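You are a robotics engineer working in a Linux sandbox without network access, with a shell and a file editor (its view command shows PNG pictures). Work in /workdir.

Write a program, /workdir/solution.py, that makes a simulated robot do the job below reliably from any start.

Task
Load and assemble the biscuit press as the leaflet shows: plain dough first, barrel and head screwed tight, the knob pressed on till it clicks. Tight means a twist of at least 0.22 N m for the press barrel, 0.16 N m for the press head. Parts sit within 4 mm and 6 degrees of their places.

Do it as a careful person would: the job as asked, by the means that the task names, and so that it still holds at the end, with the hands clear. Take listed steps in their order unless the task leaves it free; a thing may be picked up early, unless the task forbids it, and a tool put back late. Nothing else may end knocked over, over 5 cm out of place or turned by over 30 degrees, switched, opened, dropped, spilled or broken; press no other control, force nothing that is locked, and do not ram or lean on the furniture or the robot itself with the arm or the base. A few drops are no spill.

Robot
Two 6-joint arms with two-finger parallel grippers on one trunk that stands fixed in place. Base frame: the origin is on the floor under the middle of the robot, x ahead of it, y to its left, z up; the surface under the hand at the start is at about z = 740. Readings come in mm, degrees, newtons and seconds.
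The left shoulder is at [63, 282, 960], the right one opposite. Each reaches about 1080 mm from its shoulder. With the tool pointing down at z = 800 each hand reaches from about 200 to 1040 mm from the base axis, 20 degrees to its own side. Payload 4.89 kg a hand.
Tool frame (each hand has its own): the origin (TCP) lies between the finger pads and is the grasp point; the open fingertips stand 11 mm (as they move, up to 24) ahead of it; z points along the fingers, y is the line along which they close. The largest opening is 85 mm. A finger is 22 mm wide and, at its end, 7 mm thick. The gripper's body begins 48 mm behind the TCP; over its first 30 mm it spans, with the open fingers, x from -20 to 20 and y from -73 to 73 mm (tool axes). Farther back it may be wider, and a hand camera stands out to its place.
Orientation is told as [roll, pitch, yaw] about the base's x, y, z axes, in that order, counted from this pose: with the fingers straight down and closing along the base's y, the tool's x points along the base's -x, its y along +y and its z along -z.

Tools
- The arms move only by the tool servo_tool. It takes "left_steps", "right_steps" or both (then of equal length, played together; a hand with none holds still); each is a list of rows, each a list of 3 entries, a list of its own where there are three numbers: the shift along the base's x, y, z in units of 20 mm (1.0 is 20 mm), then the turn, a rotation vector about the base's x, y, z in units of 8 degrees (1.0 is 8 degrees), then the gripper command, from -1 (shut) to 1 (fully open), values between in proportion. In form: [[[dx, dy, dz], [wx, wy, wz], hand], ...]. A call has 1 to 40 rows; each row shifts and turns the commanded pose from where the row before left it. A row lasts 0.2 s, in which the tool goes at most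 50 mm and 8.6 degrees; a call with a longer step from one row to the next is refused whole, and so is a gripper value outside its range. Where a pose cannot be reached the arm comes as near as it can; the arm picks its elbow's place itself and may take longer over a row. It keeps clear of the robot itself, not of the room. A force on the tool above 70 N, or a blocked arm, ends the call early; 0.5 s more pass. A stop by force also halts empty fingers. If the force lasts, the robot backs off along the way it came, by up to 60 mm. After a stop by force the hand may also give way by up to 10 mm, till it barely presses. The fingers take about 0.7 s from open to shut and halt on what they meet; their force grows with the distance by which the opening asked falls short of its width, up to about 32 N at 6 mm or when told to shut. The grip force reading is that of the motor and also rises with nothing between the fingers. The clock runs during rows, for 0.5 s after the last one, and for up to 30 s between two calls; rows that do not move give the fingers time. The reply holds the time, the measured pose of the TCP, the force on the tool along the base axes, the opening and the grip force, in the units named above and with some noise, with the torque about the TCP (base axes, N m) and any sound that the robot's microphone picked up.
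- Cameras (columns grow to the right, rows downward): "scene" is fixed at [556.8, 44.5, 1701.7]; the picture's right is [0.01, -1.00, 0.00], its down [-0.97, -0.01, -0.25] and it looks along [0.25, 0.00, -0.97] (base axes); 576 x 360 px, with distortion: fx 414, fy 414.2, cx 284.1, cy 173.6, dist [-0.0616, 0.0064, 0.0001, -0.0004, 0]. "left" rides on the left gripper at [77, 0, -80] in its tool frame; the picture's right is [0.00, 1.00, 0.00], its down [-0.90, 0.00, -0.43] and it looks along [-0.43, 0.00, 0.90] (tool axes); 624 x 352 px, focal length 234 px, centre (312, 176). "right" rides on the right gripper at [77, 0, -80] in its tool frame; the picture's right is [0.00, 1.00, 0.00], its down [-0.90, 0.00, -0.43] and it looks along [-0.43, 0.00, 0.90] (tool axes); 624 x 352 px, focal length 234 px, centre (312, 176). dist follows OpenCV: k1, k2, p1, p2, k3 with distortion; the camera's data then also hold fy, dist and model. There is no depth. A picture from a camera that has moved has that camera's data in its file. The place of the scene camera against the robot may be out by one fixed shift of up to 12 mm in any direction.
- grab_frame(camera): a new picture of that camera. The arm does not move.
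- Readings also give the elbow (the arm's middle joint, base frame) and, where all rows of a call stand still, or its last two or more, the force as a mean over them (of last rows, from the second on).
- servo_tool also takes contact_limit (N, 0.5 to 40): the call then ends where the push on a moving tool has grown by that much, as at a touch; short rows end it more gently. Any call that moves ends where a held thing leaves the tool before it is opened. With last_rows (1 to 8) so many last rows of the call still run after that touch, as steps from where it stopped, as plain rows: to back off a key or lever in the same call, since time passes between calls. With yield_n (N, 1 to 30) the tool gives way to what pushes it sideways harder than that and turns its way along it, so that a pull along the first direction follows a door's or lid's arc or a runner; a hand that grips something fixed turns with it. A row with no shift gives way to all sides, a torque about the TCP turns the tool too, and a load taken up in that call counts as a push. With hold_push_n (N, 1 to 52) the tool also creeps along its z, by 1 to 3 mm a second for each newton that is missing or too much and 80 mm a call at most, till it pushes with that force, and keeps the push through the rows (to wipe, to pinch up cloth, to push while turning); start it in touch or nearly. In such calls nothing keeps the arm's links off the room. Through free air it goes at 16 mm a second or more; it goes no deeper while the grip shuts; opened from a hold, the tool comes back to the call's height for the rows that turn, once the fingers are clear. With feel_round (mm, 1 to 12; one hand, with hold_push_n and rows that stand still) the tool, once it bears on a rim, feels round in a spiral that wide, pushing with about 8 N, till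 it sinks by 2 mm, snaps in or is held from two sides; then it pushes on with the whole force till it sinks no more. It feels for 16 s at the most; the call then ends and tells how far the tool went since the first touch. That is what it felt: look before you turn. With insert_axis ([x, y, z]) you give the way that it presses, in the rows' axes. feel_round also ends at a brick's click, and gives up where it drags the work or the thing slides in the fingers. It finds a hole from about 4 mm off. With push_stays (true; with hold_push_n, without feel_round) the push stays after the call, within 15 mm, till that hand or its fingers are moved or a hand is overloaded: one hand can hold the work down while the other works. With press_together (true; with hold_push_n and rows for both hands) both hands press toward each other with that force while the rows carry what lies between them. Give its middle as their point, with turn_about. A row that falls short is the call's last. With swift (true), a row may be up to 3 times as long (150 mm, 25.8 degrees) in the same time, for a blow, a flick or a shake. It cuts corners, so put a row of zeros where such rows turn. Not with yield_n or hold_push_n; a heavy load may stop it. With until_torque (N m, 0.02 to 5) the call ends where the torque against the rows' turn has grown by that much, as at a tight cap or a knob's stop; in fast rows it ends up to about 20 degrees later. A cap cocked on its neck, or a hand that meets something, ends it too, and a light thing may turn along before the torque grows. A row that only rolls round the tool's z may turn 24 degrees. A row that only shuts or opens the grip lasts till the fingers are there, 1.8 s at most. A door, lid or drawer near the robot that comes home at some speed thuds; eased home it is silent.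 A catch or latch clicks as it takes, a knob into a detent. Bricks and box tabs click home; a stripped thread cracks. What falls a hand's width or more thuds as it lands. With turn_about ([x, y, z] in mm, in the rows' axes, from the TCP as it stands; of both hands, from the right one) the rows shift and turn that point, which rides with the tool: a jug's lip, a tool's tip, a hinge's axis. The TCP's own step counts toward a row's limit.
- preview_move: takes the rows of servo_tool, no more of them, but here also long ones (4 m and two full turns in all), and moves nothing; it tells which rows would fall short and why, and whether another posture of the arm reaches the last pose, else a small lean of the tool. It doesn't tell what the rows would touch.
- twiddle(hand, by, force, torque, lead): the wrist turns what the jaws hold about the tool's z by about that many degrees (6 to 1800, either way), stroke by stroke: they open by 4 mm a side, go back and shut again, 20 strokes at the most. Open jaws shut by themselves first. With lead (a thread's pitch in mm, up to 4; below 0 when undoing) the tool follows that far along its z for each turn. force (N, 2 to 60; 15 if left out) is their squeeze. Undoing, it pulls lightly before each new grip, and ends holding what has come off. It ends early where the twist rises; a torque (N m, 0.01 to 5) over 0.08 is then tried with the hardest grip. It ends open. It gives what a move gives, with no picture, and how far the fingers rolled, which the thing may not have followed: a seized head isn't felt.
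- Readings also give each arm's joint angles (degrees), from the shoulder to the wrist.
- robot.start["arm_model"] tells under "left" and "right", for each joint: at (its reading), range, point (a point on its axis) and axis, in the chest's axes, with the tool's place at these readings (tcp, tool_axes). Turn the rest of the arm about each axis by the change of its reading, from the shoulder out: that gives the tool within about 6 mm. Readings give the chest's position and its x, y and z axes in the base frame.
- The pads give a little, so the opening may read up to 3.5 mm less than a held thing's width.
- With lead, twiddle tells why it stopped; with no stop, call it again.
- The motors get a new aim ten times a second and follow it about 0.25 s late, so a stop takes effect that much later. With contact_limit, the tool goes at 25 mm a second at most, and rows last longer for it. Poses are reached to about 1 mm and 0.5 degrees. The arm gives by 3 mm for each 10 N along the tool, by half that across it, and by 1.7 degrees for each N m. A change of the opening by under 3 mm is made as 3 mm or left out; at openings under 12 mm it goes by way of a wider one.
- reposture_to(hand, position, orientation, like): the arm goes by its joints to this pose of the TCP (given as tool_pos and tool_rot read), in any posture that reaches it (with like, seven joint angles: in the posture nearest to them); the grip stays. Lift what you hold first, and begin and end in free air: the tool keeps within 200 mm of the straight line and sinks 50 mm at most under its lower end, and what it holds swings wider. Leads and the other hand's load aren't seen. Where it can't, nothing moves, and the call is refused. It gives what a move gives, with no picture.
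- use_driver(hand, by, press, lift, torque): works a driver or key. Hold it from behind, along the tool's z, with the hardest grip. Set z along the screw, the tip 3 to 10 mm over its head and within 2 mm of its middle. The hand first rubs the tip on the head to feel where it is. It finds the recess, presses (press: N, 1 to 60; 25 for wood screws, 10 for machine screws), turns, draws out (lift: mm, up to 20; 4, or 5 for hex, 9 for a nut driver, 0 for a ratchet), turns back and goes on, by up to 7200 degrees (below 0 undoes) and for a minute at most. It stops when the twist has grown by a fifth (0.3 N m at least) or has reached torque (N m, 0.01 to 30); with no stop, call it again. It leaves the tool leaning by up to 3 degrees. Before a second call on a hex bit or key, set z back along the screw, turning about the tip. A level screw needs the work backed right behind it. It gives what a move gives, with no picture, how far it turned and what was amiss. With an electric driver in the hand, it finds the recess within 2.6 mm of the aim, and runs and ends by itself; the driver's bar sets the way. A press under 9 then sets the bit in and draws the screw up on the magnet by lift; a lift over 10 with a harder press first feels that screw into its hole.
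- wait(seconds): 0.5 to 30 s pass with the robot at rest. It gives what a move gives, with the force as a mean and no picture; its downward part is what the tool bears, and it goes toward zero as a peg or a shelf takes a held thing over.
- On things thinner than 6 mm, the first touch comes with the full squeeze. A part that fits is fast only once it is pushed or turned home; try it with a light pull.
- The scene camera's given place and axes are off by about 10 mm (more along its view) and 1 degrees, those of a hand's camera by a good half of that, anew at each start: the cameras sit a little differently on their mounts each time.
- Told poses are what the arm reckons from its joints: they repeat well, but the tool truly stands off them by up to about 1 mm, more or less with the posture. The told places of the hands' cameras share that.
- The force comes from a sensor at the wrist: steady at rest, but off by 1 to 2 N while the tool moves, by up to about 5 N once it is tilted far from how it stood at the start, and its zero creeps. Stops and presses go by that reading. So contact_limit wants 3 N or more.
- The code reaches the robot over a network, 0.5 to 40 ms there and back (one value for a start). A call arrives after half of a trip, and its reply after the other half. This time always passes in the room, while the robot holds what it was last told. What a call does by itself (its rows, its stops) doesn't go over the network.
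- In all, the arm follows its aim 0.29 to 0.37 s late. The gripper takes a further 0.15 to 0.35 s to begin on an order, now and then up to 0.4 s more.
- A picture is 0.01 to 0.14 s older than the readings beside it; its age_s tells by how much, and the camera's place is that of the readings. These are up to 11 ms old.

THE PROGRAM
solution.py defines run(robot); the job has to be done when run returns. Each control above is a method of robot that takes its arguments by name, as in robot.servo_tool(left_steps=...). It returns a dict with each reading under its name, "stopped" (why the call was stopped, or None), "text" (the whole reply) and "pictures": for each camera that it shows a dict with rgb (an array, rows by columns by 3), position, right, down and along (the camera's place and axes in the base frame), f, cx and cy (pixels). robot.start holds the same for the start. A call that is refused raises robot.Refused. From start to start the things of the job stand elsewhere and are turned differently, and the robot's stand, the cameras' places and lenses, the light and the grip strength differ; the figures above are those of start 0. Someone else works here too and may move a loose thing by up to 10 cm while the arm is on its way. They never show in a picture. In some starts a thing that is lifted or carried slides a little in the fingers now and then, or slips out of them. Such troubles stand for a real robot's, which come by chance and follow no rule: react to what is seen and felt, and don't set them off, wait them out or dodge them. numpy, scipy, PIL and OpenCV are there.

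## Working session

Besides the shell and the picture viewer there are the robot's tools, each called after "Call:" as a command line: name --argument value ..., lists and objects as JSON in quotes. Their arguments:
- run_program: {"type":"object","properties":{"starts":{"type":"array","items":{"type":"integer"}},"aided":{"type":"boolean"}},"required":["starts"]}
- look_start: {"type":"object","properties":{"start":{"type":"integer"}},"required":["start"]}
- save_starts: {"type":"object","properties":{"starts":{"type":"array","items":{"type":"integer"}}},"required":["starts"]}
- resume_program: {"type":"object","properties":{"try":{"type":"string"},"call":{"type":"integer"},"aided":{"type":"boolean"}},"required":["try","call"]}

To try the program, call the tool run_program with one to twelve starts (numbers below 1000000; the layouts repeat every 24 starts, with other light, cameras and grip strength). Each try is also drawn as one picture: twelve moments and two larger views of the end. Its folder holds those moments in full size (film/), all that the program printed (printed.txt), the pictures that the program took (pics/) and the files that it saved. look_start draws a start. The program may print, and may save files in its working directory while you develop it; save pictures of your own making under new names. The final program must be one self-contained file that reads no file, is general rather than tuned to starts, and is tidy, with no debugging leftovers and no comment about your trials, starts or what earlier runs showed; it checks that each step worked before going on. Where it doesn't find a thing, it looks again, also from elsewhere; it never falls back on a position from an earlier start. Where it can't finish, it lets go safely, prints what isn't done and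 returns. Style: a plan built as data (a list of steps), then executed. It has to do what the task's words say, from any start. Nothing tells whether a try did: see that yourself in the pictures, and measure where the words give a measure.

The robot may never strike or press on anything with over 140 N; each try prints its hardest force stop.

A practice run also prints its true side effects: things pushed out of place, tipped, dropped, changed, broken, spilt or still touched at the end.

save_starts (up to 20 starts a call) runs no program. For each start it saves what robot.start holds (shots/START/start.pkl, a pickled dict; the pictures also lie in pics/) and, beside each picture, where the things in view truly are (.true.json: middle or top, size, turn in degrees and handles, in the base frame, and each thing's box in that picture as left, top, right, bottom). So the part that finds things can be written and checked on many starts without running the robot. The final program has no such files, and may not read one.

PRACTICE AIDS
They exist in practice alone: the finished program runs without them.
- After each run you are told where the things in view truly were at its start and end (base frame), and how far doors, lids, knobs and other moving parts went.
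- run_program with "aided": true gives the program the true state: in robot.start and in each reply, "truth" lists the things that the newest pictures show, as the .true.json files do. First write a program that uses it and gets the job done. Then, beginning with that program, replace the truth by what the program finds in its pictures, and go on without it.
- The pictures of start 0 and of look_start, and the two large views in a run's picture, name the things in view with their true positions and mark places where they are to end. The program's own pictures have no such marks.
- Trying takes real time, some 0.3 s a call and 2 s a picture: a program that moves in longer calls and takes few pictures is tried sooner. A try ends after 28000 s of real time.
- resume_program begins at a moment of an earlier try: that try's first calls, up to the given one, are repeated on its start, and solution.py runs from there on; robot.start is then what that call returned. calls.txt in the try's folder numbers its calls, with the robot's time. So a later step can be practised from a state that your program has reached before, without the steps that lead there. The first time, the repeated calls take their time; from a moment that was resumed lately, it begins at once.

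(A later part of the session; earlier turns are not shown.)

```bash
cd /workdir; cat dev/p5_crew.py
```

```text
# ------------------------------------------------------------------------------------ handling

@dataclass(frozen=True)
class Grip:
    width: float  # of the part between the pads
    height: float  # of the pads' contact above the part's underside
    depth: float  # how far the fingertips reach past that contact


@dataclass(frozen=True)
class Part:
    seat: float  # of its underside above the foot's underside
    lean: float  # how far the hand may lean while fitting it
    fitting: list  # the grips by which it can be fitted
    moving: list  # the grips by which it can be moved or stood up
    soft: bool = False  # it is held so lightly that it swings upright between the pads
    slender: bool = False  # it does not stand by itself


PARTS = {
    "foot": Part(0, 0, [], [Grip(64.4, 22, 3.5)]),
    "disc": Part(16, 16, [Grip(49.2, 1, 3), Grip(49.2, 1, 0.5)], [Grip(49.2, 1, 3), Grip(49.2, 1, 0.5)]),
    "barrel": Part(18, 0, [Grip(48.8, 86, 14)], [Grip(48.8, 86, 14), Grip(48.8, 52, 8), Grip(48.8, 70, 8), Grip(48.8, 34, 8)]),
    "plain": Part(18, 16, [Grip(40.6, 26, 8)], [Grip(40.6, 28, 9)], soft=True),
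    "cocoa": Part(53, 16, [Grip(40.6, 26, 8)], [Grip(40.6, 28, 9)], soft=True),
    "piston": Part(88, 16, [Grip(22, 21, 5)], [Grip(22, 21, 5), Grip(42, 5, 3)]),
    "head": Part(109, 0, [Grip(59.6, 8, 5)], [Grip(59.6, 8, 5), Grip(59.6, 11, 3), Grip(22, 21, 3)]),
    "rod": Part(100, 88, [Grip(10, 96, 11), Grip(10, 85, 3.5)], [Grip(10, 85, 3.5), Grip(10, 55, 3.5)], slender=True),
    "knob": Part(198, 0, [Grip(35.7, 14, 9)], [Grip(35.7, 14, 9), Grip(35.7, 14, 4)]),
}
HOVER = 70.0
ELBOW_ROOM = 12.0  # the least gap around a thing that is set down


@dataclass
class Hold:
    """A way to hold a thing."""
    hand: Hand
    thing: Thing  # in the tool frame
    pos: np.ndarray  # of the tool as it takes the thing
    rot: np.ndarray
    width: float
    opening: float  # around the thing, before and after
    lean: float  # of the tool against the thing's axis
    cost: float
    first_sight: Thing = None  # where the camera saw it as the fingers closed

    @property
    def part(self):
        return PARTS[self.thing.name]

    def poses(self, underside, yaw, tilt=0.0):
        """Tool poses that put the middle of the thing's underside at a point."""
        rot = upright(yaw, tilt) @ turn(swing(self.thing.axis, -UP))
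        return underside - rot @ self.thing.pos, rot


class Crew:
    """The two hands at work: looks around, moves clear of things, picks parts up and sets them down."""

    def __init__(self, robot):
        self.robot = robot
        self.hands = [Hand(robot, "left"), Hand(robot, "right")]
        self.scene = None
        self.site = None  # where the press is to be built
        self.fitted = []  # the parts that are in the foot

    def other(self, hand):
        return self.hands[hand is self.hands[0]]

    def loose(self):
        return [name for name in SEARCH_ORDER if name not in self.fitted
                and not any(hand.hold and hand.hold.thing.name == name for hand in self.hands)]

    def seat(self, name):
        return self.scene.things["foot"].pos + PARTS[name].seat * UP

    def restack(self):
        if "foot" in self.scene.things:
            self.scene.things.update({name: Thing(name, self.seat(name)) for name in self.fitted})

    # moving

    def clearance(self, hand, pos, rot, opening, load=None, ignore=(), en_route=False):
        """The least gap at each of a stack of poses, en route also to the other arm; below zero if out of reach."""
        points = hand_points(round(opening))
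        if load is not None:
            points = np.vstack([points, load.placed(load.shape.hull), load.placed(load.shape.skin)])
        pos = np.broadcast_to(pos, rot.shape[:-1])
        result = np.full(len(rot), -99.0)
        near = hand.kin.slack(pos, rot) > (-4 if en_route else 1)
        for chosen, radius in ((hand.kin.solve(pos[near], rot[near])[1], LINK_RADIUS),
                               (points @ rot[near].transpose(0, 2, 1) + pos[near, None], 0)):
            gap = np.minimum(self.scene.gap(chosen, ignore, radius + 30) - radius,
                             4 * (chosen[..., 2] - radius - self.scene.floor(chosen, margin=5)))
            if en_route:
                gap = np.minimum(gap, self.other(hand).distance(chosen) - radius)
            result[near] = np.minimum(result[near] if radius == 0 else 99, gap.min(-1))
        return result

    def travel(self, hand, pos, rot, stride=None):
        """Takes a hand to a pose by way of the lowest height that is clear of everything."""
        load = hand.hold.thing if hand.hold else None
        opening = hand.opening if load else max(hand.opening, hand.asked)
        gaps = lambda poses: self.clearance(hand, *poses, opening, load, en_route=True)
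        ends = [(hand.pos, hand.rot), (pos, rot)]
        at_ends = gaps([np.array(values) for values in zip(*ends)]) - 2
        lowest = max(hand.pos[2], pos[2], 930 if load is None and norm((pos - hand.pos)[:2]) > 150 else 0)
        for wanted, (lift, pull) in product((18, 6, 2), sorted(product((0, 30, 60, 100, 150, 200), (0, 60, 130)), key=sum)):
            overhead = [(at_height(p - pull * unit((p - hand.kin.base)[:2].tolist() + [0]), lowest + lift), r) for p, r in ends]
            stops = [ends[0], *overhead, ends[1]]
            legs = [hand.route(a, b) for a, b in zip(stops, stops[1:])]
            needed = np.minimum((at_ends[0], at_ends.min() if norm(pos - hand.pos) < 40 else wanted, at_ends[1]), wanted)
            if all(leg is not None and gaps(leg).min() >= margin for leg, margin in zip(legs, needed)):
                break
        else:
            raise Trouble(f"the {hand.side} hand has no free way to {np.round(pos)}")
        for stop, before in zip(stops[1:], stops):
            if norm(stop[0] - before[0]) > 0.5 or stop is overhead[1]:
                hand.go(*stop, stride=25 if load else 40)
        hand.check_hold()

    def park(self, hand):
        middle = self.scene.board.pos[1]
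        pos = np.array([500.0, np.clip(hand.sign * 420.0, middle - 450, middle + 290), 1060.0])
        if norm(hand.pos - pos) > 10:
            self.travel(hand, pos, upright(0))

    # looking

    def views(self, hand, poses):
        self.park(self.other(hand))
        hand.asked = FULL_OPENING
        pictures = []
        for pos, rot in poses:
            pos = np.array(pos, float)
            if self.clearance(hand, pos, rot[None], FULL_OPENING)[0] > 20:
                self.travel(hand, pos, rot)
                pictures.append(hand.look())
        return pictures

    def overview(self):
        (x, y, _), pictures = self.scene.board.pos, []
        for hand in sorted(self.hands, key=lambda hand: -hand.pos[0]):
            side, over = hand.sign, (min(x - 40, 780), 0.7 * y + 110 * hand.sign)
            pictures += self.views(hand, [((x - 110, y + 150 * side, 1080), upright(0, 12)),
                                          ((*over, 1020), upright(90 * side)),
                                          ((*over, 1020), upright(-90 * side)),
                                          ((*over, 940), upright(-140 * side)),
                                          ((x - 80, y + 280 * side, 960), upright(0, 12))])
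        return pictures

    def find_the_board(self):
        pictures = [Picture(self.robot.start["pictures"][hand.side], hand) for hand in self.hands]
        for height, lean in ((1100, 10), (1160, 20), (None, None)):
            board = find_board(pictures)
            if board:
                self.scene = Scene(board)
                return
            for hand in self.hands if height else ():
                hand.go(np.array([620.0, 250.0 * hand.sign, height]), upright(0, lean))
                pictures.append(hand.look())
        raise Trouble("the board is not in sight")

    def survey(self):
        """Finds all loose things; the first time also the board and the cameras' true places."""
        if self.scene is None:
            self.find_the_board()
        scene, pictures = self.scene, self.overview()
        fresh = not scene.white
        if fresh:
            scene.calibrate(pictures, self.hands)
        self.search(self.loose(), pictures)
        if fresh:
            crisp = [thing for thing in scene.others() if thing.name in ("foot", "head", "piston", "disc", "barrel") and thing.tilt < 2]
            adjust([scene.board, *crisp], pictures, scene.others(), lambda thing: standing_at(round(thing.pos[2]))(thing),
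                   (3, 2, 1.5, 1.5), self.hands)
        for hand in self.hands:
            missing = [name for name in self.loose() if name not in scene.things]
            if missing:
                x, y, _ = scene.board.pos
                pictures += self.views(hand, [((x + ahead, y + aside * hand.sign, 925), upright(yaw * hand.sign, 15))
                                              for aside in (80, 230, 370) for ahead, yaw in ((-130, -30), (0, 30))])
                self.search(missing, pictures)

    def search(self, names, pictures):
        for name in [*names, *self.fitted * ("foot" in names)]:
            self.scene.things.pop(name, None)
        for name in sorted(names, key=SEARCH_ORDER.index):
            self.scene.search(name, pictures)
            self.restack()

    def known(self, name):
        if name not in self.scene.things:
            raise Trouble(f"the {name} is not in sight")
        return self.scene.things[name]

    def viewpoints(self, hand, thing):
        """Two close, slanting views of a thing from different sides."""
        yaw, lean, back = np.array(list(product(range(-165, 180, 15), (10, 30), (0, 45, 90)))).T
        rot = upright(yaw, lean)
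        sight = rot @ hand.lens_axes[2]
        eye = thing.middle - (140 + back[:, None] + thing.shape.extent) * sight
        pos, skin = eye - rot @ LENS_PLACE, thing.placed(thing.shape.skin[::4])
        usable = np.flatnonzero(self.clearance(hand, pos, rot, FULL_OPENING) > 22)
        if not len(usable):
            return []
        hidden = np.array([sum(other.hides(skin, eye[k], 0).mean() for other in self.scene.others(thing.name)) for k in usable])
        merit = (0.6 * lean - 0.08 * np.abs(yaw) - 0.6 * back)[usable] - 60 * hidden
        apart = np.degrees(np.arccos(np.clip(sight[usable] @ sight[usable].T, -1, 1)))
        pairs = merit + merit[:, None] + np.minimum(apart, 80)
        return [(pos[k], rot[k]) for k in usable[list(np.unravel_index(pairs.argmax(), pairs.shape))]]

    def close_views(self, thing):
        for hand in sorted(self.hands, key=lambda hand: norm(thing.pos - hand.kin.base) + 0.1 * norm(thing.pos - hand.pos)):
            poses = self.viewpoints(hand, thing)
            if poses:
                return self.views(hand, poses)
        raise Trouble(f"no camera gets near the {thing.name}")

    def inspect(self, name):
        """Looks closely at a thing, and at the whole table again if it or a neighbour has been moved."""
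        scene, pictures = self.scene, self.close_views(self.known(name))
        self.search([name], pictures)
        if name not in scene.things or any(scene.gone(other, pictures) for other in scene.others(name, *self.fitted)):
            self.survey()
            self.search([name], self.close_views(self.known(name)))
        return self.known(name)

    # picking up and setting down

    def holds(self, thing, grips, leans):
        """All ways to take a thing that are within reach and clear of its neighbours, best first."""
        frame, soft = turn(swing(UP, thing.axis)), PARTS[thing.name].soft
        yaw, lean = np.array(list(product(azimuth(thing.axis) * (thing.tilt > 3) + np.arange(0, 360, 15), leans))).T
        rot = frame @ upright(yaw, lean)
        slant = np.degrees(np.arccos(np.clip(-rot[:, 2, 2], -1, 1)))
        usable = (slant < (24 if soft else 66)) & (np.abs(rot[:, 2, 1]) < 0.13)
        rot, slant, lean, found = rot[usable], slant[usable], (slant if soft else lean)[usable], []
        for hand, (rank, grip) in product(self.hands, enumerate(grips)):
            contact = thing.pos + grip.height * thing.axis
            pos = contact + (grip.depth - tip_length(grip.width)) * rot[:, :, 2]
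            lifted = Thing(thing.name, contact - grip.height * UP) if soft else thing
            best = self.clearance(hand, pos, rot, grip.width, ignore=[thing.name]) > 1
            for play in (8.0, 4.0):
                opening, trying = min(grip.width + 2 * play, FULL_OPENING), np.flatnonzero(best)
                above = pos[trying] + np.array([0, 0.2, 0.45, 0.7, 1])[:, None, None] * HOVER * UP
                gap = np.min([self.clearance(hand, p, rot[trying], opening, ignore=[thing.name]) for p in above], 0)
                own = thing.distance(hand_points(round(opening)) @ rot[trying].transpose(0, 2, 1) + above[..., None, :]).min((0, 2), initial=9)
                for k, room in zip(trying[(gap > 1.5) & (own > 1)], gap[(gap > 1.5) & (own > 1)]):
                    best[k] &= room < 4
                    cost = (max(slant[k], abs(lean[k])) + 4 * max(0, 9 - room) + 2 * (8 - play) + 2 * rank
                            + 0.02 * norm(hand.pos - pos[k]) + 0.02 * norm(turn_vector(rot[k] @ FINGERS_DOWN)))
                    found.append(Hold(hand, lifted.seen_from(pos[k], rot[k]), pos[k], rot[k], grip.width, opening, lean[k], cost))
        return sorted(found, key=lambda hold: hold.cost)

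    def pick(self, hold):
        hand, scene = hold.hand, self.scene
        thing = scene.things[hold.thing.name]
        self.park(self.other(hand))
        hand.asked = hold.opening
        self.travel(hand, hold.pos + HOVER * UP, hold.rot)
        picture, before = hand.look(), thing.pos.copy()
        adjust([thing], [picture], [scene.board, *scene.others()], only_shifted, (4, 2, 1.5))
        if norm(thing.pos - before) > 4 or scene.match(thing, [picture]) < GOOD_MATCH:
            raise Trouble(f"the {thing.name} is no longer where it was seen")
        pos = hold.pos + thing.pos - before
        hand.go(pos + 36 * UP, hold.rot)
        if hand.feel(pos - hand.pos, limit=5, stride=4) > 2.5:
            raise Trouble(f"the fingers met something at the {thing.name}")
        hand.settle(pos, hold.rot)
        if hold.part.soft:
            hand.cradle(hold.width)
        else:
            hand.grip(0)
        held = hold.thing = hold.thing.carried(pos, hold.rot).seen_from(hand.pos, hand.rot)
        held.nudge(held.middle * [0, -1, 0], swing(held.axis, held.axis * [1, 0, 1]))  # the pads square it up
        hand.hold = hold
        del scene.things[thing.name]
        hand.check_hold()
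        in_view = not hold.part.slender and angle_between(hand.load.axis, thing.axis) < 5
        hold.first_sight = self.sight_of_load(hand, hand.look()) if in_view else held.copy()
        hand.go(hand.pos + HOVER * UP, hold.rot, stride=12)
        self.follow_load(hand, hand.look())

    def sight_of_load(self, hand, picture):
        """Where a picture shows the held thing, in the tool frame."""
        expected = hand.hold.thing.carried(picture.tool_pos, picture.tool_rot)
        frame = np.kron(np.eye(2), picture.tool_rot.T) / np.array([2, 0.3, 4, 0.3, 4, 0.3])[:, None]
        between_pads = lambda thing: (frame, frame @ np.r_[expected.middle - thing.middle, swing(thing.axis, expected.axis)])
        thing = expected.copy()
        adjust([thing], [picture], [], between_pads, (8, 5, 3, 2, 1.5))
        return thing.seen_from(picture.tool_pos, picture.tool_rot)

    def follow_load(self, hand, picture):
        """Checks that the held thing is still there, and keeps track of it if it has slid in the fingers."""
        hand.check_hold()
        if hand.hold.part.soft and self.scene.colour_share(hand.load, picture) < 0.3:
            hand.lose_hold()
        hold, now = hand.hold, self.sight_of_load(hand, picture)
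        shift, spin = now.middle - hold.first_sight.middle, swing(hold.first_sight.axis, now.axis)
        if norm(shift) > 1.2 or norm(spin) > 3:
            hold.thing.nudge(shift, spin)
            hold.first_sight = now

    def release(self, hand, opening=None):
        hold, hand.hold = hand.hold, None
        hand.grip(opening or hold.opening)

    def places(self, hold, spots, tilt):
        """The best tool pose that sets a held thing down at one of these spots, or None."""
        hand, load = hold.hand, hold.thing
        yaw, sign = np.array(list(product(range(-180, 180, 15), (-1, 1) if tilt else (1,)))).T
        pos, rot = hold.poses(STILL, yaw, sign * tilt)
        points = load.placed(load.shape.hull) @ rot.transpose(0, 2, 1)
        pos = -(rot @ load.middle) * [1, 1, 0] - points[..., 2].min(1)[:, None] * UP
        for spot in spots:
            gap = np.min([self.clearance(hand, spot + pos + height * UP, rot, opening, carried, [load.name])
                          for height, opening, carried in ((0, hold.width, None), (0, hold.opening, None), (5, hold.width, load),
                                                           (HOVER / 2, hold.opening, load), (HOVER, hold.opening, load))], 0)
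            if gap.max() > 3:
                toward_arm = rot @ load.axis @ unit((hand.kin.base - spot) * [1, 1, 0])
                best = np.argmax(np.minimum(gap, 12) - 99 * (gap <= 3) + 10 * toward_arm - 0.01 * norm(turn_vector(rot @ hold.rot.T)))
                return spot + pos[best], rot[best]
        return None

    def set_down(self, hand, spots, tilt=0.0):
        name = hand.hold.thing.name
        for height in (40, 8):
            place = self.places(hand.hold, spots, tilt)
            if place is None:
                raise Trouble(f"there is no free place for the {name}")
            pos, rot = place
            self.travel(hand, pos + height * UP, rot)
            if height > 8:
                self.follow_load(hand, hand.look())
        hand.feel((pos[2] - (1 if hand.hold.part.soft else 5) - hand.pos[2]) * UP, limit=3)
        self.scene.things[name] = hand.load
        if name in TWO_ENDED:
            self.scene.tops[name] = hand.load.axis + 0.3 * UP
        self.release(hand)
        hand.go(hand.pos + HOVER * UP, rot, stride=15)

    def handy_spots(self, hand, name):
        """Roomy places on the board near a hand and away from the press, the best first."""
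        spots = self.scene.spots(name)
        room = np.min([np.full(len(spots), 50), *self.scene.room(name, spots).values()], 0)
        wish = np.array([self.scene.board.pos[0] - 90, 170.0 * hand.sign, BOARD_TOP])
        crowding = 0 if self.site is None else np.maximum(140 - norm(spots - self.site), 0)
        strain = 5 * np.maximum(15 - hand.kin.slack_over(spots, 940), 0)
        order = np.argsort(0.15 * norm(spots - wish) + crowding + strain - room)
        return spots[order[room[order] > ELBOW_ROOM]][:240:12]

    def relocate(self, thing, spots=None):
        """Stands a thing up at a handy place, or failing that lays it there with its top toward the arm."""
        part = PARTS[thing.name]
        holds = self.holds(thing, part.moving, np.arange(-135, 136, 15))
        for tilt in [90] if part.slender else [0] + [90] * (thing.tilt > 45):
            for hold in [hold for hold in holds if abs(hold.lean) - tilt < 66][:30]:
                choice = self.handy_spots(hold.hand, thing.name) if spots is None else spots
                if self.places(hold, choice, tilt):
                    self.pick(hold)
                    self.set_down(hold.hand, choice, tilt)
                    return
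        raise Trouble(f"there is no way to take the {thing.name}")

    def pose_at_press(self, hold, rise):
        """A tool pose that has the held thing upright, so high over its seat, or None."""
        name = hold.thing.name
        pos, rot = hold.poses(self.seat(name), np.arange(-180, 180, 15))
        heights = (rise, rise + 15)
        gap = np.min([self.clearance(hold.hand, pos + h * UP, rot, hold.opening, ignore=[name, "foot", *self.fitted]) for h in heights], 0)
        slack = np.min([hold.hand.kin.slack(pos + h * UP, rot) for h in heights], 0)
        best = np.argmax(np.minimum(gap, 25) + np.minimum(slack, 15) - 0.02 * norm(turn_vector(rot @ hold.rot.T)))
        return (pos[best] + rise * UP, rot[best]) if gap[best] > 5 else None

    def fetch(self, name, rise):
        """Picks a part up the way that it is fitted, standing it up first where that is needed."""
        part = PARTS[name]
        for _ in range(6):
            thing = self.inspect(name)
            if thing.tilt < 5 or part.slender:
                for hold in self.holds(thing, part.fitting, np.arange(-part.lean, part.lean + 1, 8))[:30]:
                    if self.pose_at_press(hold, rise):
                        self.pick(hold)
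                        return hold.hand
            self.relocate(thing)
        raise Trouble(f"the {name} does not stay upright")
```

```bash
cd /workdir; cat dev/p6_steps.py; cat dev/x_debug.py
```

```text
# --------------------------------------------------------------------------------- the assembly

WORK_HEIGHT = 1040.0  # the highest that a hand works over the press
STANDOFF = 110.0  # from where a steadying hand comes in
THREAD_LENGTH = 7.5
SCREW_PUSH = 12.0
TWIST_MARGIN = 0.05  # N m, for the noise of the torque reading


def rim_height(crew):
    """The height of the top of what is built so far."""
    return max(thing.pos[2] + thing.shape.height for thing in crew.scene.others() if thing.name in ("foot", *crew.fitted))


def sight_press(crew, picture):
    """Corrects the place of the press by its topmost part."""
    scene = crew.scene
    top = max((crew.known(name) for name in ("foot", *crew.fitted)), key=lambda thing: thing.pos[2] + thing.shape.height).copy()
    load = [hand.load for hand in crew.hands if hand.hold]
    before = top.pos.copy()
    adjust([top], [picture], [*scene.others(), *load], only_shifted, (6, 4, 2, 1.5))
    edges = picture.edges(top, [*scene.others(), *load], 2)
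    if edges is None or edges.support < 0.25 * edges.length.sum():
        raise Trouble("the press is no longer where it was seen")
    scene.things["foot"].nudge(top.pos - before)
    crew.restack()


def look_into_press(crew, hand):
    """A picture from straight over the press, with the hand beside it."""
    lens = at_height(crew.known("foot").pos, rim_height(crew) + 135)
    rot = upright(np.arange(-180, 180, 15))
    pos = lens - rot @ (LENS_PLACE + [-8, 0, 0])
    load = hand.hold.thing if hand.hold else None
    if load:
        pos[:, 2] = max(pos[0, 2], hand.pos[2] - 20)
    gap = crew.clearance(hand, pos, rot, hand.opening, load)
    best = np.argmax(np.minimum(gap, 20) - 0.05 * norm(turn_vector(rot @ hand.rot.T)))
    crew.travel(hand, pos[best], rot[best])
    picture = hand.look()
    sight_press(crew, picture)
    return picture


def bring_over(crew, hand, gap=4.0):
    """Brings the held part upright just over the top of the press, by sight."""
    hold = hand.hold
    drop = rim_height(crew) - crew.seat(hold.thing.name)[2]
    place = crew.pose_at_press(hold, drop + 30)
    if place is None:
        raise Trouble(f"the {hold.thing.name} cannot be brought to the press")
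    crew.travel(hand, *place)
    picture = hand.look()
    crew.follow_load(hand, picture)
    sight_press(crew, picture)
    yaw = azimuth(-(place[1] @ turn(swing(hold.thing.axis, -UP)).T)[:, 0])
    hand.settle(*hold.poses(crew.seat(hold.thing.name) + (drop + gap) * UP, yaw))


def lower_in(crew, hand, depth, slack):
    """Lowers the held part until its underside is so deep under the press's top, trying a little aside if it is caught."""
    goal, centre, rot = rim_height(crew) - depth, hand.pos.copy(), hand.rot
    for aside in [STILL] + [0.8 * heading(angle) for angle in (0, 120, 240)] + [1.5 * heading(angle) for angle in (60, 180, 300)]:
        if aside.any():
            hand.shift((centre[2] - hand.pos[2]) * UP)
            hand.settle(centre + aside, rot)
        if hand.feel((goal - hand.load.pos[2]) * UP, limit=3) < slack:
            return
    hand.shift((centre[2] + 15 - hand.pos[2]) * UP)
    raise Trouble(f"the {hand.hold.thing.name} does not go in")


def leave(crew, hand, opening=None):
    """Lets go of a part in the press and lifts the hand off it."""
    crew.fitted.append(hand.hold.thing.name)
    crew.release(hand, opening)
    crew.restack()
    hand.go(hand.pos + 45 * UP, hand.rot, stride=12)


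def touch_top(crew, hand, name, aside=STILL):
    """How far a fitted part stands above its seat, as felt with the shut fingertips."""
    thing = crew.known(name)
    top = thing.pos + thing.shape.height * UP + aside
    hand.grip(0)
    over = at_height(top, rim_height(crew) + 22) - tip_length(0) * hand.rot[:, 2]
    crew.travel(hand, over, hand.rot)
    hand.feel((top[2] - 4 - hand.tips[2]) * UP, limit=3)
    high = hand.tips[2] - top[2] - 11 * abs(hand.rot[2, 0])
    hand.go(over + 15 * UP, hand.rot)
    return high


def steadying_pose(crew, point, width, hands, ignore):
    """A hand, and a nearly level pose of it, that grips the press on its axis while the other works above, facing it."""
    yaw, lean = np.array(list(product(range(-180, 180, 5), (-75, -82)))).T
    rot = upright(yaw + 180, lean)
    pos = point - (tip_length(width) - 9) * rot[:, :, 2]
    merits = []
    for hand in hands:
        way = [pos - share * STANDOFF * rot[:, :, 2] for share in (0, 0.25, 0.5, 0.75, 1)]
        gap = np.min([crew.clearance(hand, p, rot, min(width + 30, FULL_OPENING), ignore=ignore) for p in way], 0)
        slack = np.min([hand.kin.slack(p, rot) for p in way]
                       + [crew.other(hand).kin.slack(point + 80 * UP, upright(yaw + spin)) for spin in range(140, 201, 10)], 0)
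        merits.append(np.where((gap > 3) & (slack > 1), np.minimum(gap, 15) + np.minimum(slack, 12) - 0.1 * lean, -99))
    which, best = np.unravel_index(np.argmax(merits), np.shape(merits))
    if merits[which][best] < 0:
        raise Trouble("no hand can get at the press to steady it")
    return hands[which], pos[best], rot[best]


@contextmanager
def steadied(crew, hand, pos, rot, width):
    """Holds the press from the side with this hand while the block runs."""
    hand.asked = min(width + 30, FULL_OPENING)
    crew.travel(hand, pos - STANDOFF * rot[:, 2], rot)
    try:
        hand.go(pos - 45 * rot[:, 2], rot, stride=15)
        if hand.feel(pos - hand.pos, limit=5, stride=4) > 3:
            raise Trouble("the steadying hand met something")
        hand.settle(pos, rot)
        idle = hand.force
        hand.grip(0)
        if abs(hand.opening - width) > 4:
            raise Trouble("the steadying hand has not got the press")
        hand.rest()
        hand.shift(rot[:, 1] * np.clip(GIVE * (hand.force - idle) @ rot[:, 1], -2, 2))
        yield
    finally:
        hand.grip(width + 30)
        hand.go(pos - STANDOFF * rot[:, 2], rot, stride=15)


def choose_site(crew, foot):
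    """The best place for the press that both hands reach from above, and the parts that are in the way there."""
    spots = crew.scene.spots("foot")
    if foot.tilt < 3 and norm(spots - foot.pos).min() < 9:
        spots = np.vstack([foot.pos, spots])
    slack = np.min([hand.kin.slack_over(spots, WORK_HEIGHT) for hand in crew.hands], 0)
    room = crew.scene.room("foot", spots)
    cost = 999 * (slack < 2) + 2 * np.maximum(14 - slack, 0) + 0.1 * np.abs(spots[:, 1]) + 12 * (norm(spots - foot.pos) > 0)
    for name, gap in room.items():
        cost += 0.3 * np.clip(45 - gap, 0, 45 - ELBOW_ROOM) + (gap < ELBOW_ROOM) * 25 if name in PARTS else 999 * (gap < 25) + np.maximum(50 - gap, 0)
    best = cost.argmin()
    return spots[best], [name for name, gap in room.items() if gap[best] < ELBOW_ROOM]


def set_up(crew, name):
    """Stands the foot where both hands can work on it, and sharpens both cameras' places on it."""
    for _ in range(8):
        foot = crew.inspect(name)
        crew.site, in_the_way = choose_site(crew, foot)
        for other in in_the_way:
            crew.relocate(crew.inspect(other))
        if norm(crew.site - foot.pos) < 8 and foot.tilt < 3:
            break
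        if not in_the_way:
            crew.relocate(foot, [crew.site])
    else:
        raise Trouble("the foot does not stay where it is put")
    for hand in sorted(crew.hands, key=lambda hand: norm(hand.pos - foot.pos)):
        yaws = np.array([-120, -40, 40, 120]) + 15 * hand.sign
        pictures = crew.views(hand, [(foot.pos + height * UP - aside * rot[:, 0], rot) for rot in upright(yaws)
                                     for height, aside in ((90, 0), (110, 60))])
        if crew.scene.fit(foot, pictures) < GOOD_MATCH:
            raise Trouble("the foot is no longer where it was seen")
        adjust([foot], pictures, crew.scene.others(), standing_at(BOARD_TOP), (3, 2, 1.5, 1.5), [hand])


def lay_in(crew, name):
    """Lets the disc fall into the foot from just over the rim, and feels that it lies flat."""
    if name not in crew.fitted:
        hand = crew.fetch(name, 14)
        bring_over(crew, hand, gap=8)
        hand.feel((rim_height(crew) - 2 - hand.tips[2]) * UP, limit=3)
        leave(crew, hand)
    hand = nearest_hand(crew)
    for aside in [STILL] + [9 * heading(angle) for angle in (0, 90, 180, 270)] + [STILL]:
        high = touch_top(crew, hand, name, aside)
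        if high < -2.5:
            crew.fitted.remove(name)
            raise Trouble("the disc is not in the foot")
        if high < 1.5 and not aside.any():
            return
    raise Trouble("the disc does not lie flat")


def nearest_hand(crew):
    """The hand that is at the press; with none there, one is brought over it."""
    foot = crew.known("foot")
    hand = min(crew.hands, key=lambda hand: norm(hand.pos - foot.pos))
    crew.park(crew.other(hand))
    if norm((hand.pos - foot.pos)[:2]) > 20:
        look_into_press(crew, hand)
    return hand


def fill_in(crew, name, hues):
    """Lowers a log of dough into the barrel, lets it slide down, and looks that it is there."""
    if name not in crew.fitted:
        hand = crew.fetch(name, 85)
        bring_over(crew, hand)
        lower_in(crew, hand, depth=hand.tips[2] - hand.load.pos[2] - 4, slack=5)
        leave(crew, hand)
    hand = nearest_hand(crew)
    picture, mouth = look_into_press(crew, hand), at_height(crew.seat(name), rim_height(crew))
    inside = mouth + [radius * heading(angle) for radius in (5, 10, 15) for angle in range(0, 360, 15)]
    if not crew.scene.tinted(picture, inside, hues):
        crew.fitted.remove(name)
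        raise Trouble(f"the {name} dough is not to be seen in the barrel")


def sink_in(crew, name):
    """Lets the piston slide down the barrel, and feels that it rests on both logs."""
    if name not in crew.fitted:
        hand = crew.fetch(name, 5)
        bring_over(crew, hand)
        lower_in(crew, hand, depth=11, slack=4)
        leave(crew, hand, opening=30)
    high = touch_top(crew, nearest_hand(crew), name)
    if high < -3:
        crew.fitted.remove(name)
    if abs(high) > 3:
        raise Trouble(f"the piston stands {high:+.0f} mm off its place")


def stick_in(crew, name):
    """Lowers the rod through the head until it rests in the piston."""
    hand = crew.fetch(name, 10)
    bring_over(crew, hand)
    lower_in(crew, hand, depth=rim_height(crew) - crew.seat(name)[2] + 1, slack=4)
    leave(crew, hand)
    look_into_press(crew, hand)


def screw_on(crew, name):
    """Sets a threaded part on and runs it down in strokes until it seats."""
    hand = crew.fetch(name, THREAD_LENGTH)
    bring_over(crew, hand)
    hold = hand.hold
    if norm(hold.thing.pos[:2]) > 1.5 or hold.thing.tilt < 177:
        raise Trouble(f"the {name} sits askew in the fingers")
    centre = crew.seat(name)
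    hand.roll(hand.room_to_roll(1))
    rot = upright(yaw_and_tilt(hand.rot)[0])
    hand.settle(at_height(centre - rot @ hold.thing.pos, hand.pos[2]), rot)
    if hand.feel((centre[2] + THREAD_LENGTH - 4 - hand.load.pos[2]) * UP, limit=4, stride=1) < 1:
        hand.shift(30 * UP)
        crew.set_down(hand, crew.handy_spots(hand, name))
        if name in TWO_ENDED:
            crew.scene.tops[name] = -UP
        raise Trouble(f"this end of the {name} meets no thread")
    sunk = turned = 0.0
    while turned < 5 * 360:
        hand.play([(STILL, STILL)] * 4, hold_push_n=SCREW_PUSH)
        height, stroke = hand.pos[2], min(hand.room_to_roll(-1), 320)
        seated = not hand.roll(-stroke, stride=10, hold_push_n=SCREW_PUSH, until_torque=0.15)
        sunk, turned = sunk + height - hand.pos[2], turned + stroke
        hand.check_hold()
        if not seated:
            hand.shift(GIVE * SCREW_PUSH * UP)
        if seated or (turned > 600 and sunk < 1):
            break
        hand.grip(hold.opening)
        hand.roll(hand.room_to_roll(1))
        hand.grip(0)
    if sunk < THREAD_LENGTH - 2.5:
        unscrew(hand, turned)
        raise Trouble(f"the {name} has not run down its thread")
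    crew.scene.things["foot"].pos[:2] = hand.pos[:2]
    leave(crew, hand)


def unscrew(hand, angle):
    """Backs a part out of a thread that it has not taken well, and lifts it off."""
    while angle > 0:
        hand.grip(hand.hold.opening)
        hand.roll(-hand.room_to_roll(-1))
        hand.grip(0)
        stroke = hand.room_to_roll(1)
        hand.roll(stroke, stride=10)
        hand.shift(1.5 * UP)
        angle -= stroke
    hand.shift(30 * UP)


def twist(hand, tight, idle):
    """Turns in small steps until the twist is well over what counts as tight; returns the most reached."""
    most, stalled = 0.0, 0
    for _ in range(int(hand.room_to_roll(-1) / 2)):
        hand.play([(STILL, -(2 if most < 0.6 * tight else 1) * UP)] + [(STILL, STILL)] * 2)
        now = hand.torque[2] - idle
        most, stalled = max(most, now), (stalled + 1) * (now < most + 0.02)
        if most > tight + 0.12 or (most > tight + TWIST_MARGIN and stalled > 3):
            break
    return most


def tighten(crew, name, tight, against, height, width, lift):
    """Turns a part tight while the other hand holds the part that it is screwed to."""
    grip, press = PARTS[name].fitting[0], ["foot", *crew.fitted]
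    point = lambda: crew.seat(against) + (height + lift) * UP
    helper, _, side_rot = steadying_pose(crew, point(), width, sorted(crew.hands, key=lambda hand: -norm(hand.pos - point())), press)
    driver = crew.other(helper)
    crew.park(helper)
    rot = upright(azimuth(side_rot[:, 2]) + 190)
    place = lambda: crew.seat(name) + (grip.height - grip.depth + tip_length(grip.width)) * UP
    driver.asked = grip.width + 16
    crew.travel(driver, place() + 60 * UP, rot)
    sight_press(crew, driver.look())
    if driver.feel(place() - driver.pos, limit=5, stride=4) > 3:
        raise Trouble(f"the fingers met something at the {name}")
    driver.settle(place(), rot)
    driver.grip(0)
    try:
        if abs(driver.opening - grip.width) > 4:
            raise Trouble(f"the {name} is not between the fingers")
        driver.shift(lift * UP, stride=8)
        driver.rest(5)
        idle = driver.torque[2]
        helper, pos, side_rot = steadying_pose(crew, point(), width, [helper], press)
        with steadied(crew, helper, pos, side_rot, width):
            reached = twist(driver, tight, idle)
    finally:
        if lift:
            driver.feel(-(lift + 4) * UP, limit=4, stride=3)
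        driver.grip(grip.width + 16)
        driver.go(driver.pos + 60 * UP, driver.rot, stride=15)
    crew.park(helper)
    if reached < tight + TWIST_MARGIN:
        raise Trouble(f"the {name} took only {reached:.2f} N m")
    print(f"{name} tightened with {reached:.2f} N m")


def snap_on(crew, name):
    """Sets the knob on the rod; the other hand then pushes the rod up into it, which spares the dough."""
    hand = crew.fetch(name, 10)
    helper = crew.other(hand)
    _, _, side_rot = steadying_pose(crew, crew.seat("rod") + 62 * UP, 10, [helper], ["foot", *crew.fitted])
    bring_over(crew, hand)
    rot = upright(azimuth(side_rot[:, 2]) + 180) @ turn(swing(hand.hold.thing.axis, -UP))
    hand.go(hand.pos + 10 * UP, hand.rot)
    hand.settle(crew.seat(name) + 17 * UP - rot @ hand.hold.thing.pos, rot)
    lower_in(crew, hand, depth=10, slack=4)
    _, pos, side_rot = steadying_pose(crew, crew.seat("rod") + 62 * UP, 10, [helper], ["foot", *crew.fitted])
    with steadied(crew, helper, pos, side_rot, 10):
        helper.sounds.clear()
        risen = 0
        while risen < 26 and not any("snap" in sound or "click" in sound for sound in helper.sounds):
            helper.shift(2 * UP)
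            risen += 2
        clicked = risen < 26
        helper.shift(2 * UP)
        helper.shift(-(risen - 3) * UP, stride=3)
    if not clicked:
        raise Trouble("the knob did not click")
    leave(crew, hand)


@dataclass(frozen=True)
class Step:
    words: str
    action: Callable
    part: str
    details: dict = field(default_factory=dict)


PLAN = [
    Step("stand the foot within reach", set_up, "foot"),
    Step("lay the disc in the foot", lay_in, "disc"),
    Step("screw the barrel on", screw_on, "barrel"),
    Step("tighten the barrel", tighten, "barrel", dict(tight=0.22, against="foot", height=25, width=64.4, lift=50)),
    Step("load the plain dough", fill_in, "plain", dict(hues=(40, 100))),
    Step("load the cocoa dough", fill_in, "cocoa", dict(hues=(-10, 40))),
    Step("put the piston in", sink_in, "piston"),
    Step("screw the head on", screw_on, "head"),
    Step("tighten the head", tighten, "head", dict(tight=0.16, against="barrel", height=60, width=48.8, lift=0)),
    Step("put the rod in", stick_in, "rod"),
    Step("press the knob on", snap_on, "knob"),
]
ATTEMPTS = 5


def free_hands(crew):
    """Sets down whatever is held and draws both hands back."""
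    for hand in sorted(crew.hands, key=lambda hand: -hand.pos[2]):
        try:
            hand.go(hand.pos + 25 * UP, hand.rot, stride=8)
            if hand.hold:
                crew.set_down(hand, crew.handy_spots(hand, hand.hold.thing.name), tilt=90 * hand.hold.part.slender)
        except Trouble as trouble:
            print(f"while drawing back: {trouble}")
        if not hand.hold:
            hand.grip(max(hand.asked, hand.opening + 10))


def carry_out(crew, step):
    for attempt in range(ATTEMPTS):
        try:
            if attempt or crew.scene is None:
                crew.survey()
            step.action(crew, step.part, **step.details)
            return True
        except (Trouble, crew.robot.Refused) as trouble:
            print(f"{step.words}: {trouble}")
            free_hands(crew)
    return False


def run(robot):
    crew = Crew(robot)
    todo = list(PLAN)
    while todo and carry_out(crew, todo[0]):
        print(f"done: {todo.pop(0).words}")
    for step in todo:
        print(f"NOT DONE: {step.words}")
    for hand in sorted(crew.hands, key=lambda hand: -hand.pos[2]) if crew.scene else ():
        try:
            crew.park(hand)
        except Trouble as trouble:
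            print(f"while drawing back: {trouble}")


# ================================================================== DEBUG HARNESS (not in the final file)
import pickle, time, traceback
NAMES={'foot':'biscuit press foot','disc':'star disc','plain':'plain dough log','cocoa':'cocoa dough log','piston':'press piston','rod':'press rod','barrel':'press barrel','head':'press head','knob':'press knob','holder':'beech holder'}
D=dict(T={},t=0,n=0,pics=[],crew=None,last={})
LOG=open('log.txt','w')
def log(*a):
    LOG.write(f"[{D['n']} t{D['t']:.0f}] "+' '.join(str(np.round(x,2).tolist()) if isinstance(x,(np.ndarray,float)) else str(x) for x in a)+'\n'); LOG.flush()
class Spy:
    def __init__(s,r): s.r=r; s.start=r.start; s.Refused=r.Refused; s.see(r.start)
    def see(s,rep):
        t=rep.get('truth') or []
        if isinstance(t,dict): t=t.get('things',t)
        D['last']={o['name']:o for o in t}
        for o in t:
            old=D['T'].get(o['name']); c=D['crew']
            held=[NAMES[h.hold.thing.name] for h in c.hands if h.hold] if c else []
            if old and o['name'] not in held and norm(np.subtract(old['centre'],o['centre']))>4 and 'door' not in o['name']: log('  truth moved',o['name'],old['centre'],o['centre'],o.get('tilt'))
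            D['T'][o['name']]=o
    def servo_tool(s,**k):
        rep=s.r.servo_tool(**k); D['n']+=1; D['t']=rep['time_s']; side='left' if 'left_steps' in k else 'right'
        ex=[l for l in rep['text'].splitlines() if l.startswith('heard')]
        rows=k[side+'_steps']; opts={a:b for a,b in k.items() if 'steps' not in a}
        if rep.get('stopped') or ex or opts or D.get('verbose'): log('   ',side[0],len(rows),np.sum([r[0] for r in rows],0)*20,opts,rep[side+'_tool_pos'],'F',rep[side+'_contact_force'],'T',rep[side+'_torque'][2],'w',rep[side+'_gripper_width'],rep[side+'_grasp_force'],(rep.get('stopped') or '')[8:75],ex)
        return rep
    def grab_frame(s,**k):
        rep=s.r.grab_frame(**k); D['n']+=1; s.see(rep); return rep
def err(t):
    o=D['T'].get(NAMES[t.name])
    return '?' if not o else f"err {np.round(t.middle-o['centre'],1).tolist()} tilt {t.tilt:.1f}/{o['tilt']}"
def wrap(owner,name,after=None,before=None):
    f=owner[name] if isinstance(owner,dict) else getattr(owner,name)
    def g(*a,**k):
        b=before(*a,**k) if before else None
        r=f(*a,**k)
        if after: after(r,b,*a,**k)
        return r
    if isinstance(owner,dict): owner[name]=g
    else: setattr(owner,name,g)
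def keep(p,b,hand):
    c=D['crew']; p.k=len(D['pics'])
    D['pics'].append(dict(n=D['n'],side=hand.side,rgb=cv2.imencode('.png',np.ascontiguousarray(p.rgb))[1],f=p.focal,cx=p.centre[0]+.5,cy=p.centre[1]+.5,axes=p.told_axes,pos=hand.pos,opening=hand.opening,lens_axes=hand.lens_axes,fix=hand.lens_fix,truth=dict(D['T']),
      things={k:(t.pos.copy(),t.rot.copy()) for k,t in c.scene.things.items()} if c.scene else {},board=(c.scene.board.pos,c.scene.board.rot) if c.scene else None,white=dict(c.scene.white) if c.scene else None,fitted=list(c.fitted),site=c.site,tops=dict(c.scene.tops) if c.scene else None,hold=hand.hold and (hand.hold.thing.name,hand.hold.thing.pos.copy(),hand.hold.thing.rot.copy())))
wrap(Hand,'look',keep)
wrap(Crew,'__init__',lambda r,b,c,robot:D.update(crew=c))
def searched(r,b,sc,name,pics):
    t=sc.things.get(name); o=D['T'].get(NAMES[name])
    if len(pics)>4 and t and o and norm((t.middle-o['centre'])[:2])<2.5 and abs(t.tilt-o['tilt'])<5: return
    log('search',name,[p.k for p in pics][:1],len(pics),'MISSING' if t is None else f'{np.round(t.middle).tolist()} {err(t)} m={sc.match(t,pics):.2f}',f'{time.process_time()-b:.1f}s')
wrap(Scene,'search',searched,lambda *a:time.process_time())
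wrap(Crew,'pick',lambda r,b,c,h:log('picked w',h.hand.opening,'in hand',h.thing.pos,h.thing.axis),lambda c,h:log('pick',h.thing.name,h.hand.side,h.pos,'yaw',round(yaw_and_tilt(h.rot)[0]),'slant',round(norm(yaw_and_tilt(h.rot)[1])),'lean',h.lean,'open',h.opening,'cost',h.cost))
def sol(r,b,c,hand,p):
    h=hand.hold.thing; o=D['last'].get(NAMES[h.name]); w=h.carried(p.tool_pos,p.tool_rot)
    log('  load',h.name,'pic',p.k,'seen-exp',r.middle-h.middle,swing(h.axis,r.axis),'true-exp',None if not o else (o['centre']-w.middle)@p.tool_rot,o and o['tilt'],'col',round(c.scene.colour_share(w,p),2))
wrap(Crew,'sight_of_load',sol)
wrap(Crew,'set_down',lambda r,b,c,h,*a:log('set down',b,c.scene.things[b].pos,c.scene.things[b].tilt),lambda c,h,*a:h.hold.thing.name)
G=globals()
wrap(G,'sight_press',lambda r,b,c,p:log('  press pic',p.k,p.hand.side[0],c.scene.things['foot'].pos[:2],'shift',(c.scene.things['foot'].pos-b)[:2],err(c.scene.things['foot'])),lambda c,p:c.scene.things['foot'].pos.copy())
wrap(G,'touch_top',lambda r,b,c,h,n,*a:log('touch',n,float(r)))
wrap(G,'steadying_pose',lambda r,b,*a:log('steady',r[0].side,r[1],round(azimuth(r[2][:,2])),round(angle_between(r[2][:,2],-UP)),r[0].kin.solve(r[1],r[2])[0].round()))
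wrap(G,'twist',lambda *a:D.update(verbose=False),lambda *a:D.update(verbose=True))
wrap(G,'carry_out',lambda r,b,c,s:(log('== end',s.words,r,f'cpu {time.process_time()-b:.0f}s',*[h.lens_fix for h in c.hands if s.part=='foot']),D.update(verbose=False)),lambda c,s:(D.update(verbose=s.part=='knob' and False),time.process_time())[1])
wrap(G,'free_hands',None,lambda c:log('!! TROUBLE',traceback.format_exc().strip().splitlines()[-1]))
wrap(Scene,'gone',lambda r,b,sc,t,ps:r and log('gone?',t.name,[p.k for p in ps]))
def tint(r,b,sc,p,pts,c):
    rgb=p.sample(p.rgb,p.project(pts)).mean(0)/sc.white[p.hand.side]; t=-np.diff(rgb)/rgb.sum(); log('tint pic',p.k,c,r,rgb,float(norm(t)),round(azimuth(t)))
wrap(Scene,'tinted',tint)
wrap(Hand,'cradle',lambda r,b,h,w:log('cradle',h.asked,h.opening,h.squeeze))
wrap(Crew,'survey',None,lambda c:log('survey'))
_run=run
def run(robot):
    if 'arm_model' in robot.start: pickle.dump({**robot.start,'pictures':{k:{**p,'rgb':None} for k,p in robot.start['pictures'].items()}},open('start.pkl','wb'))
    try: _run(Spy(robot))
    except Exception: log(traceback.format_exc()); print(traceback.format_exc()[-600:])
    finally: pickle.dump(D['pics'],open('pics.pkl','wb'))
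```

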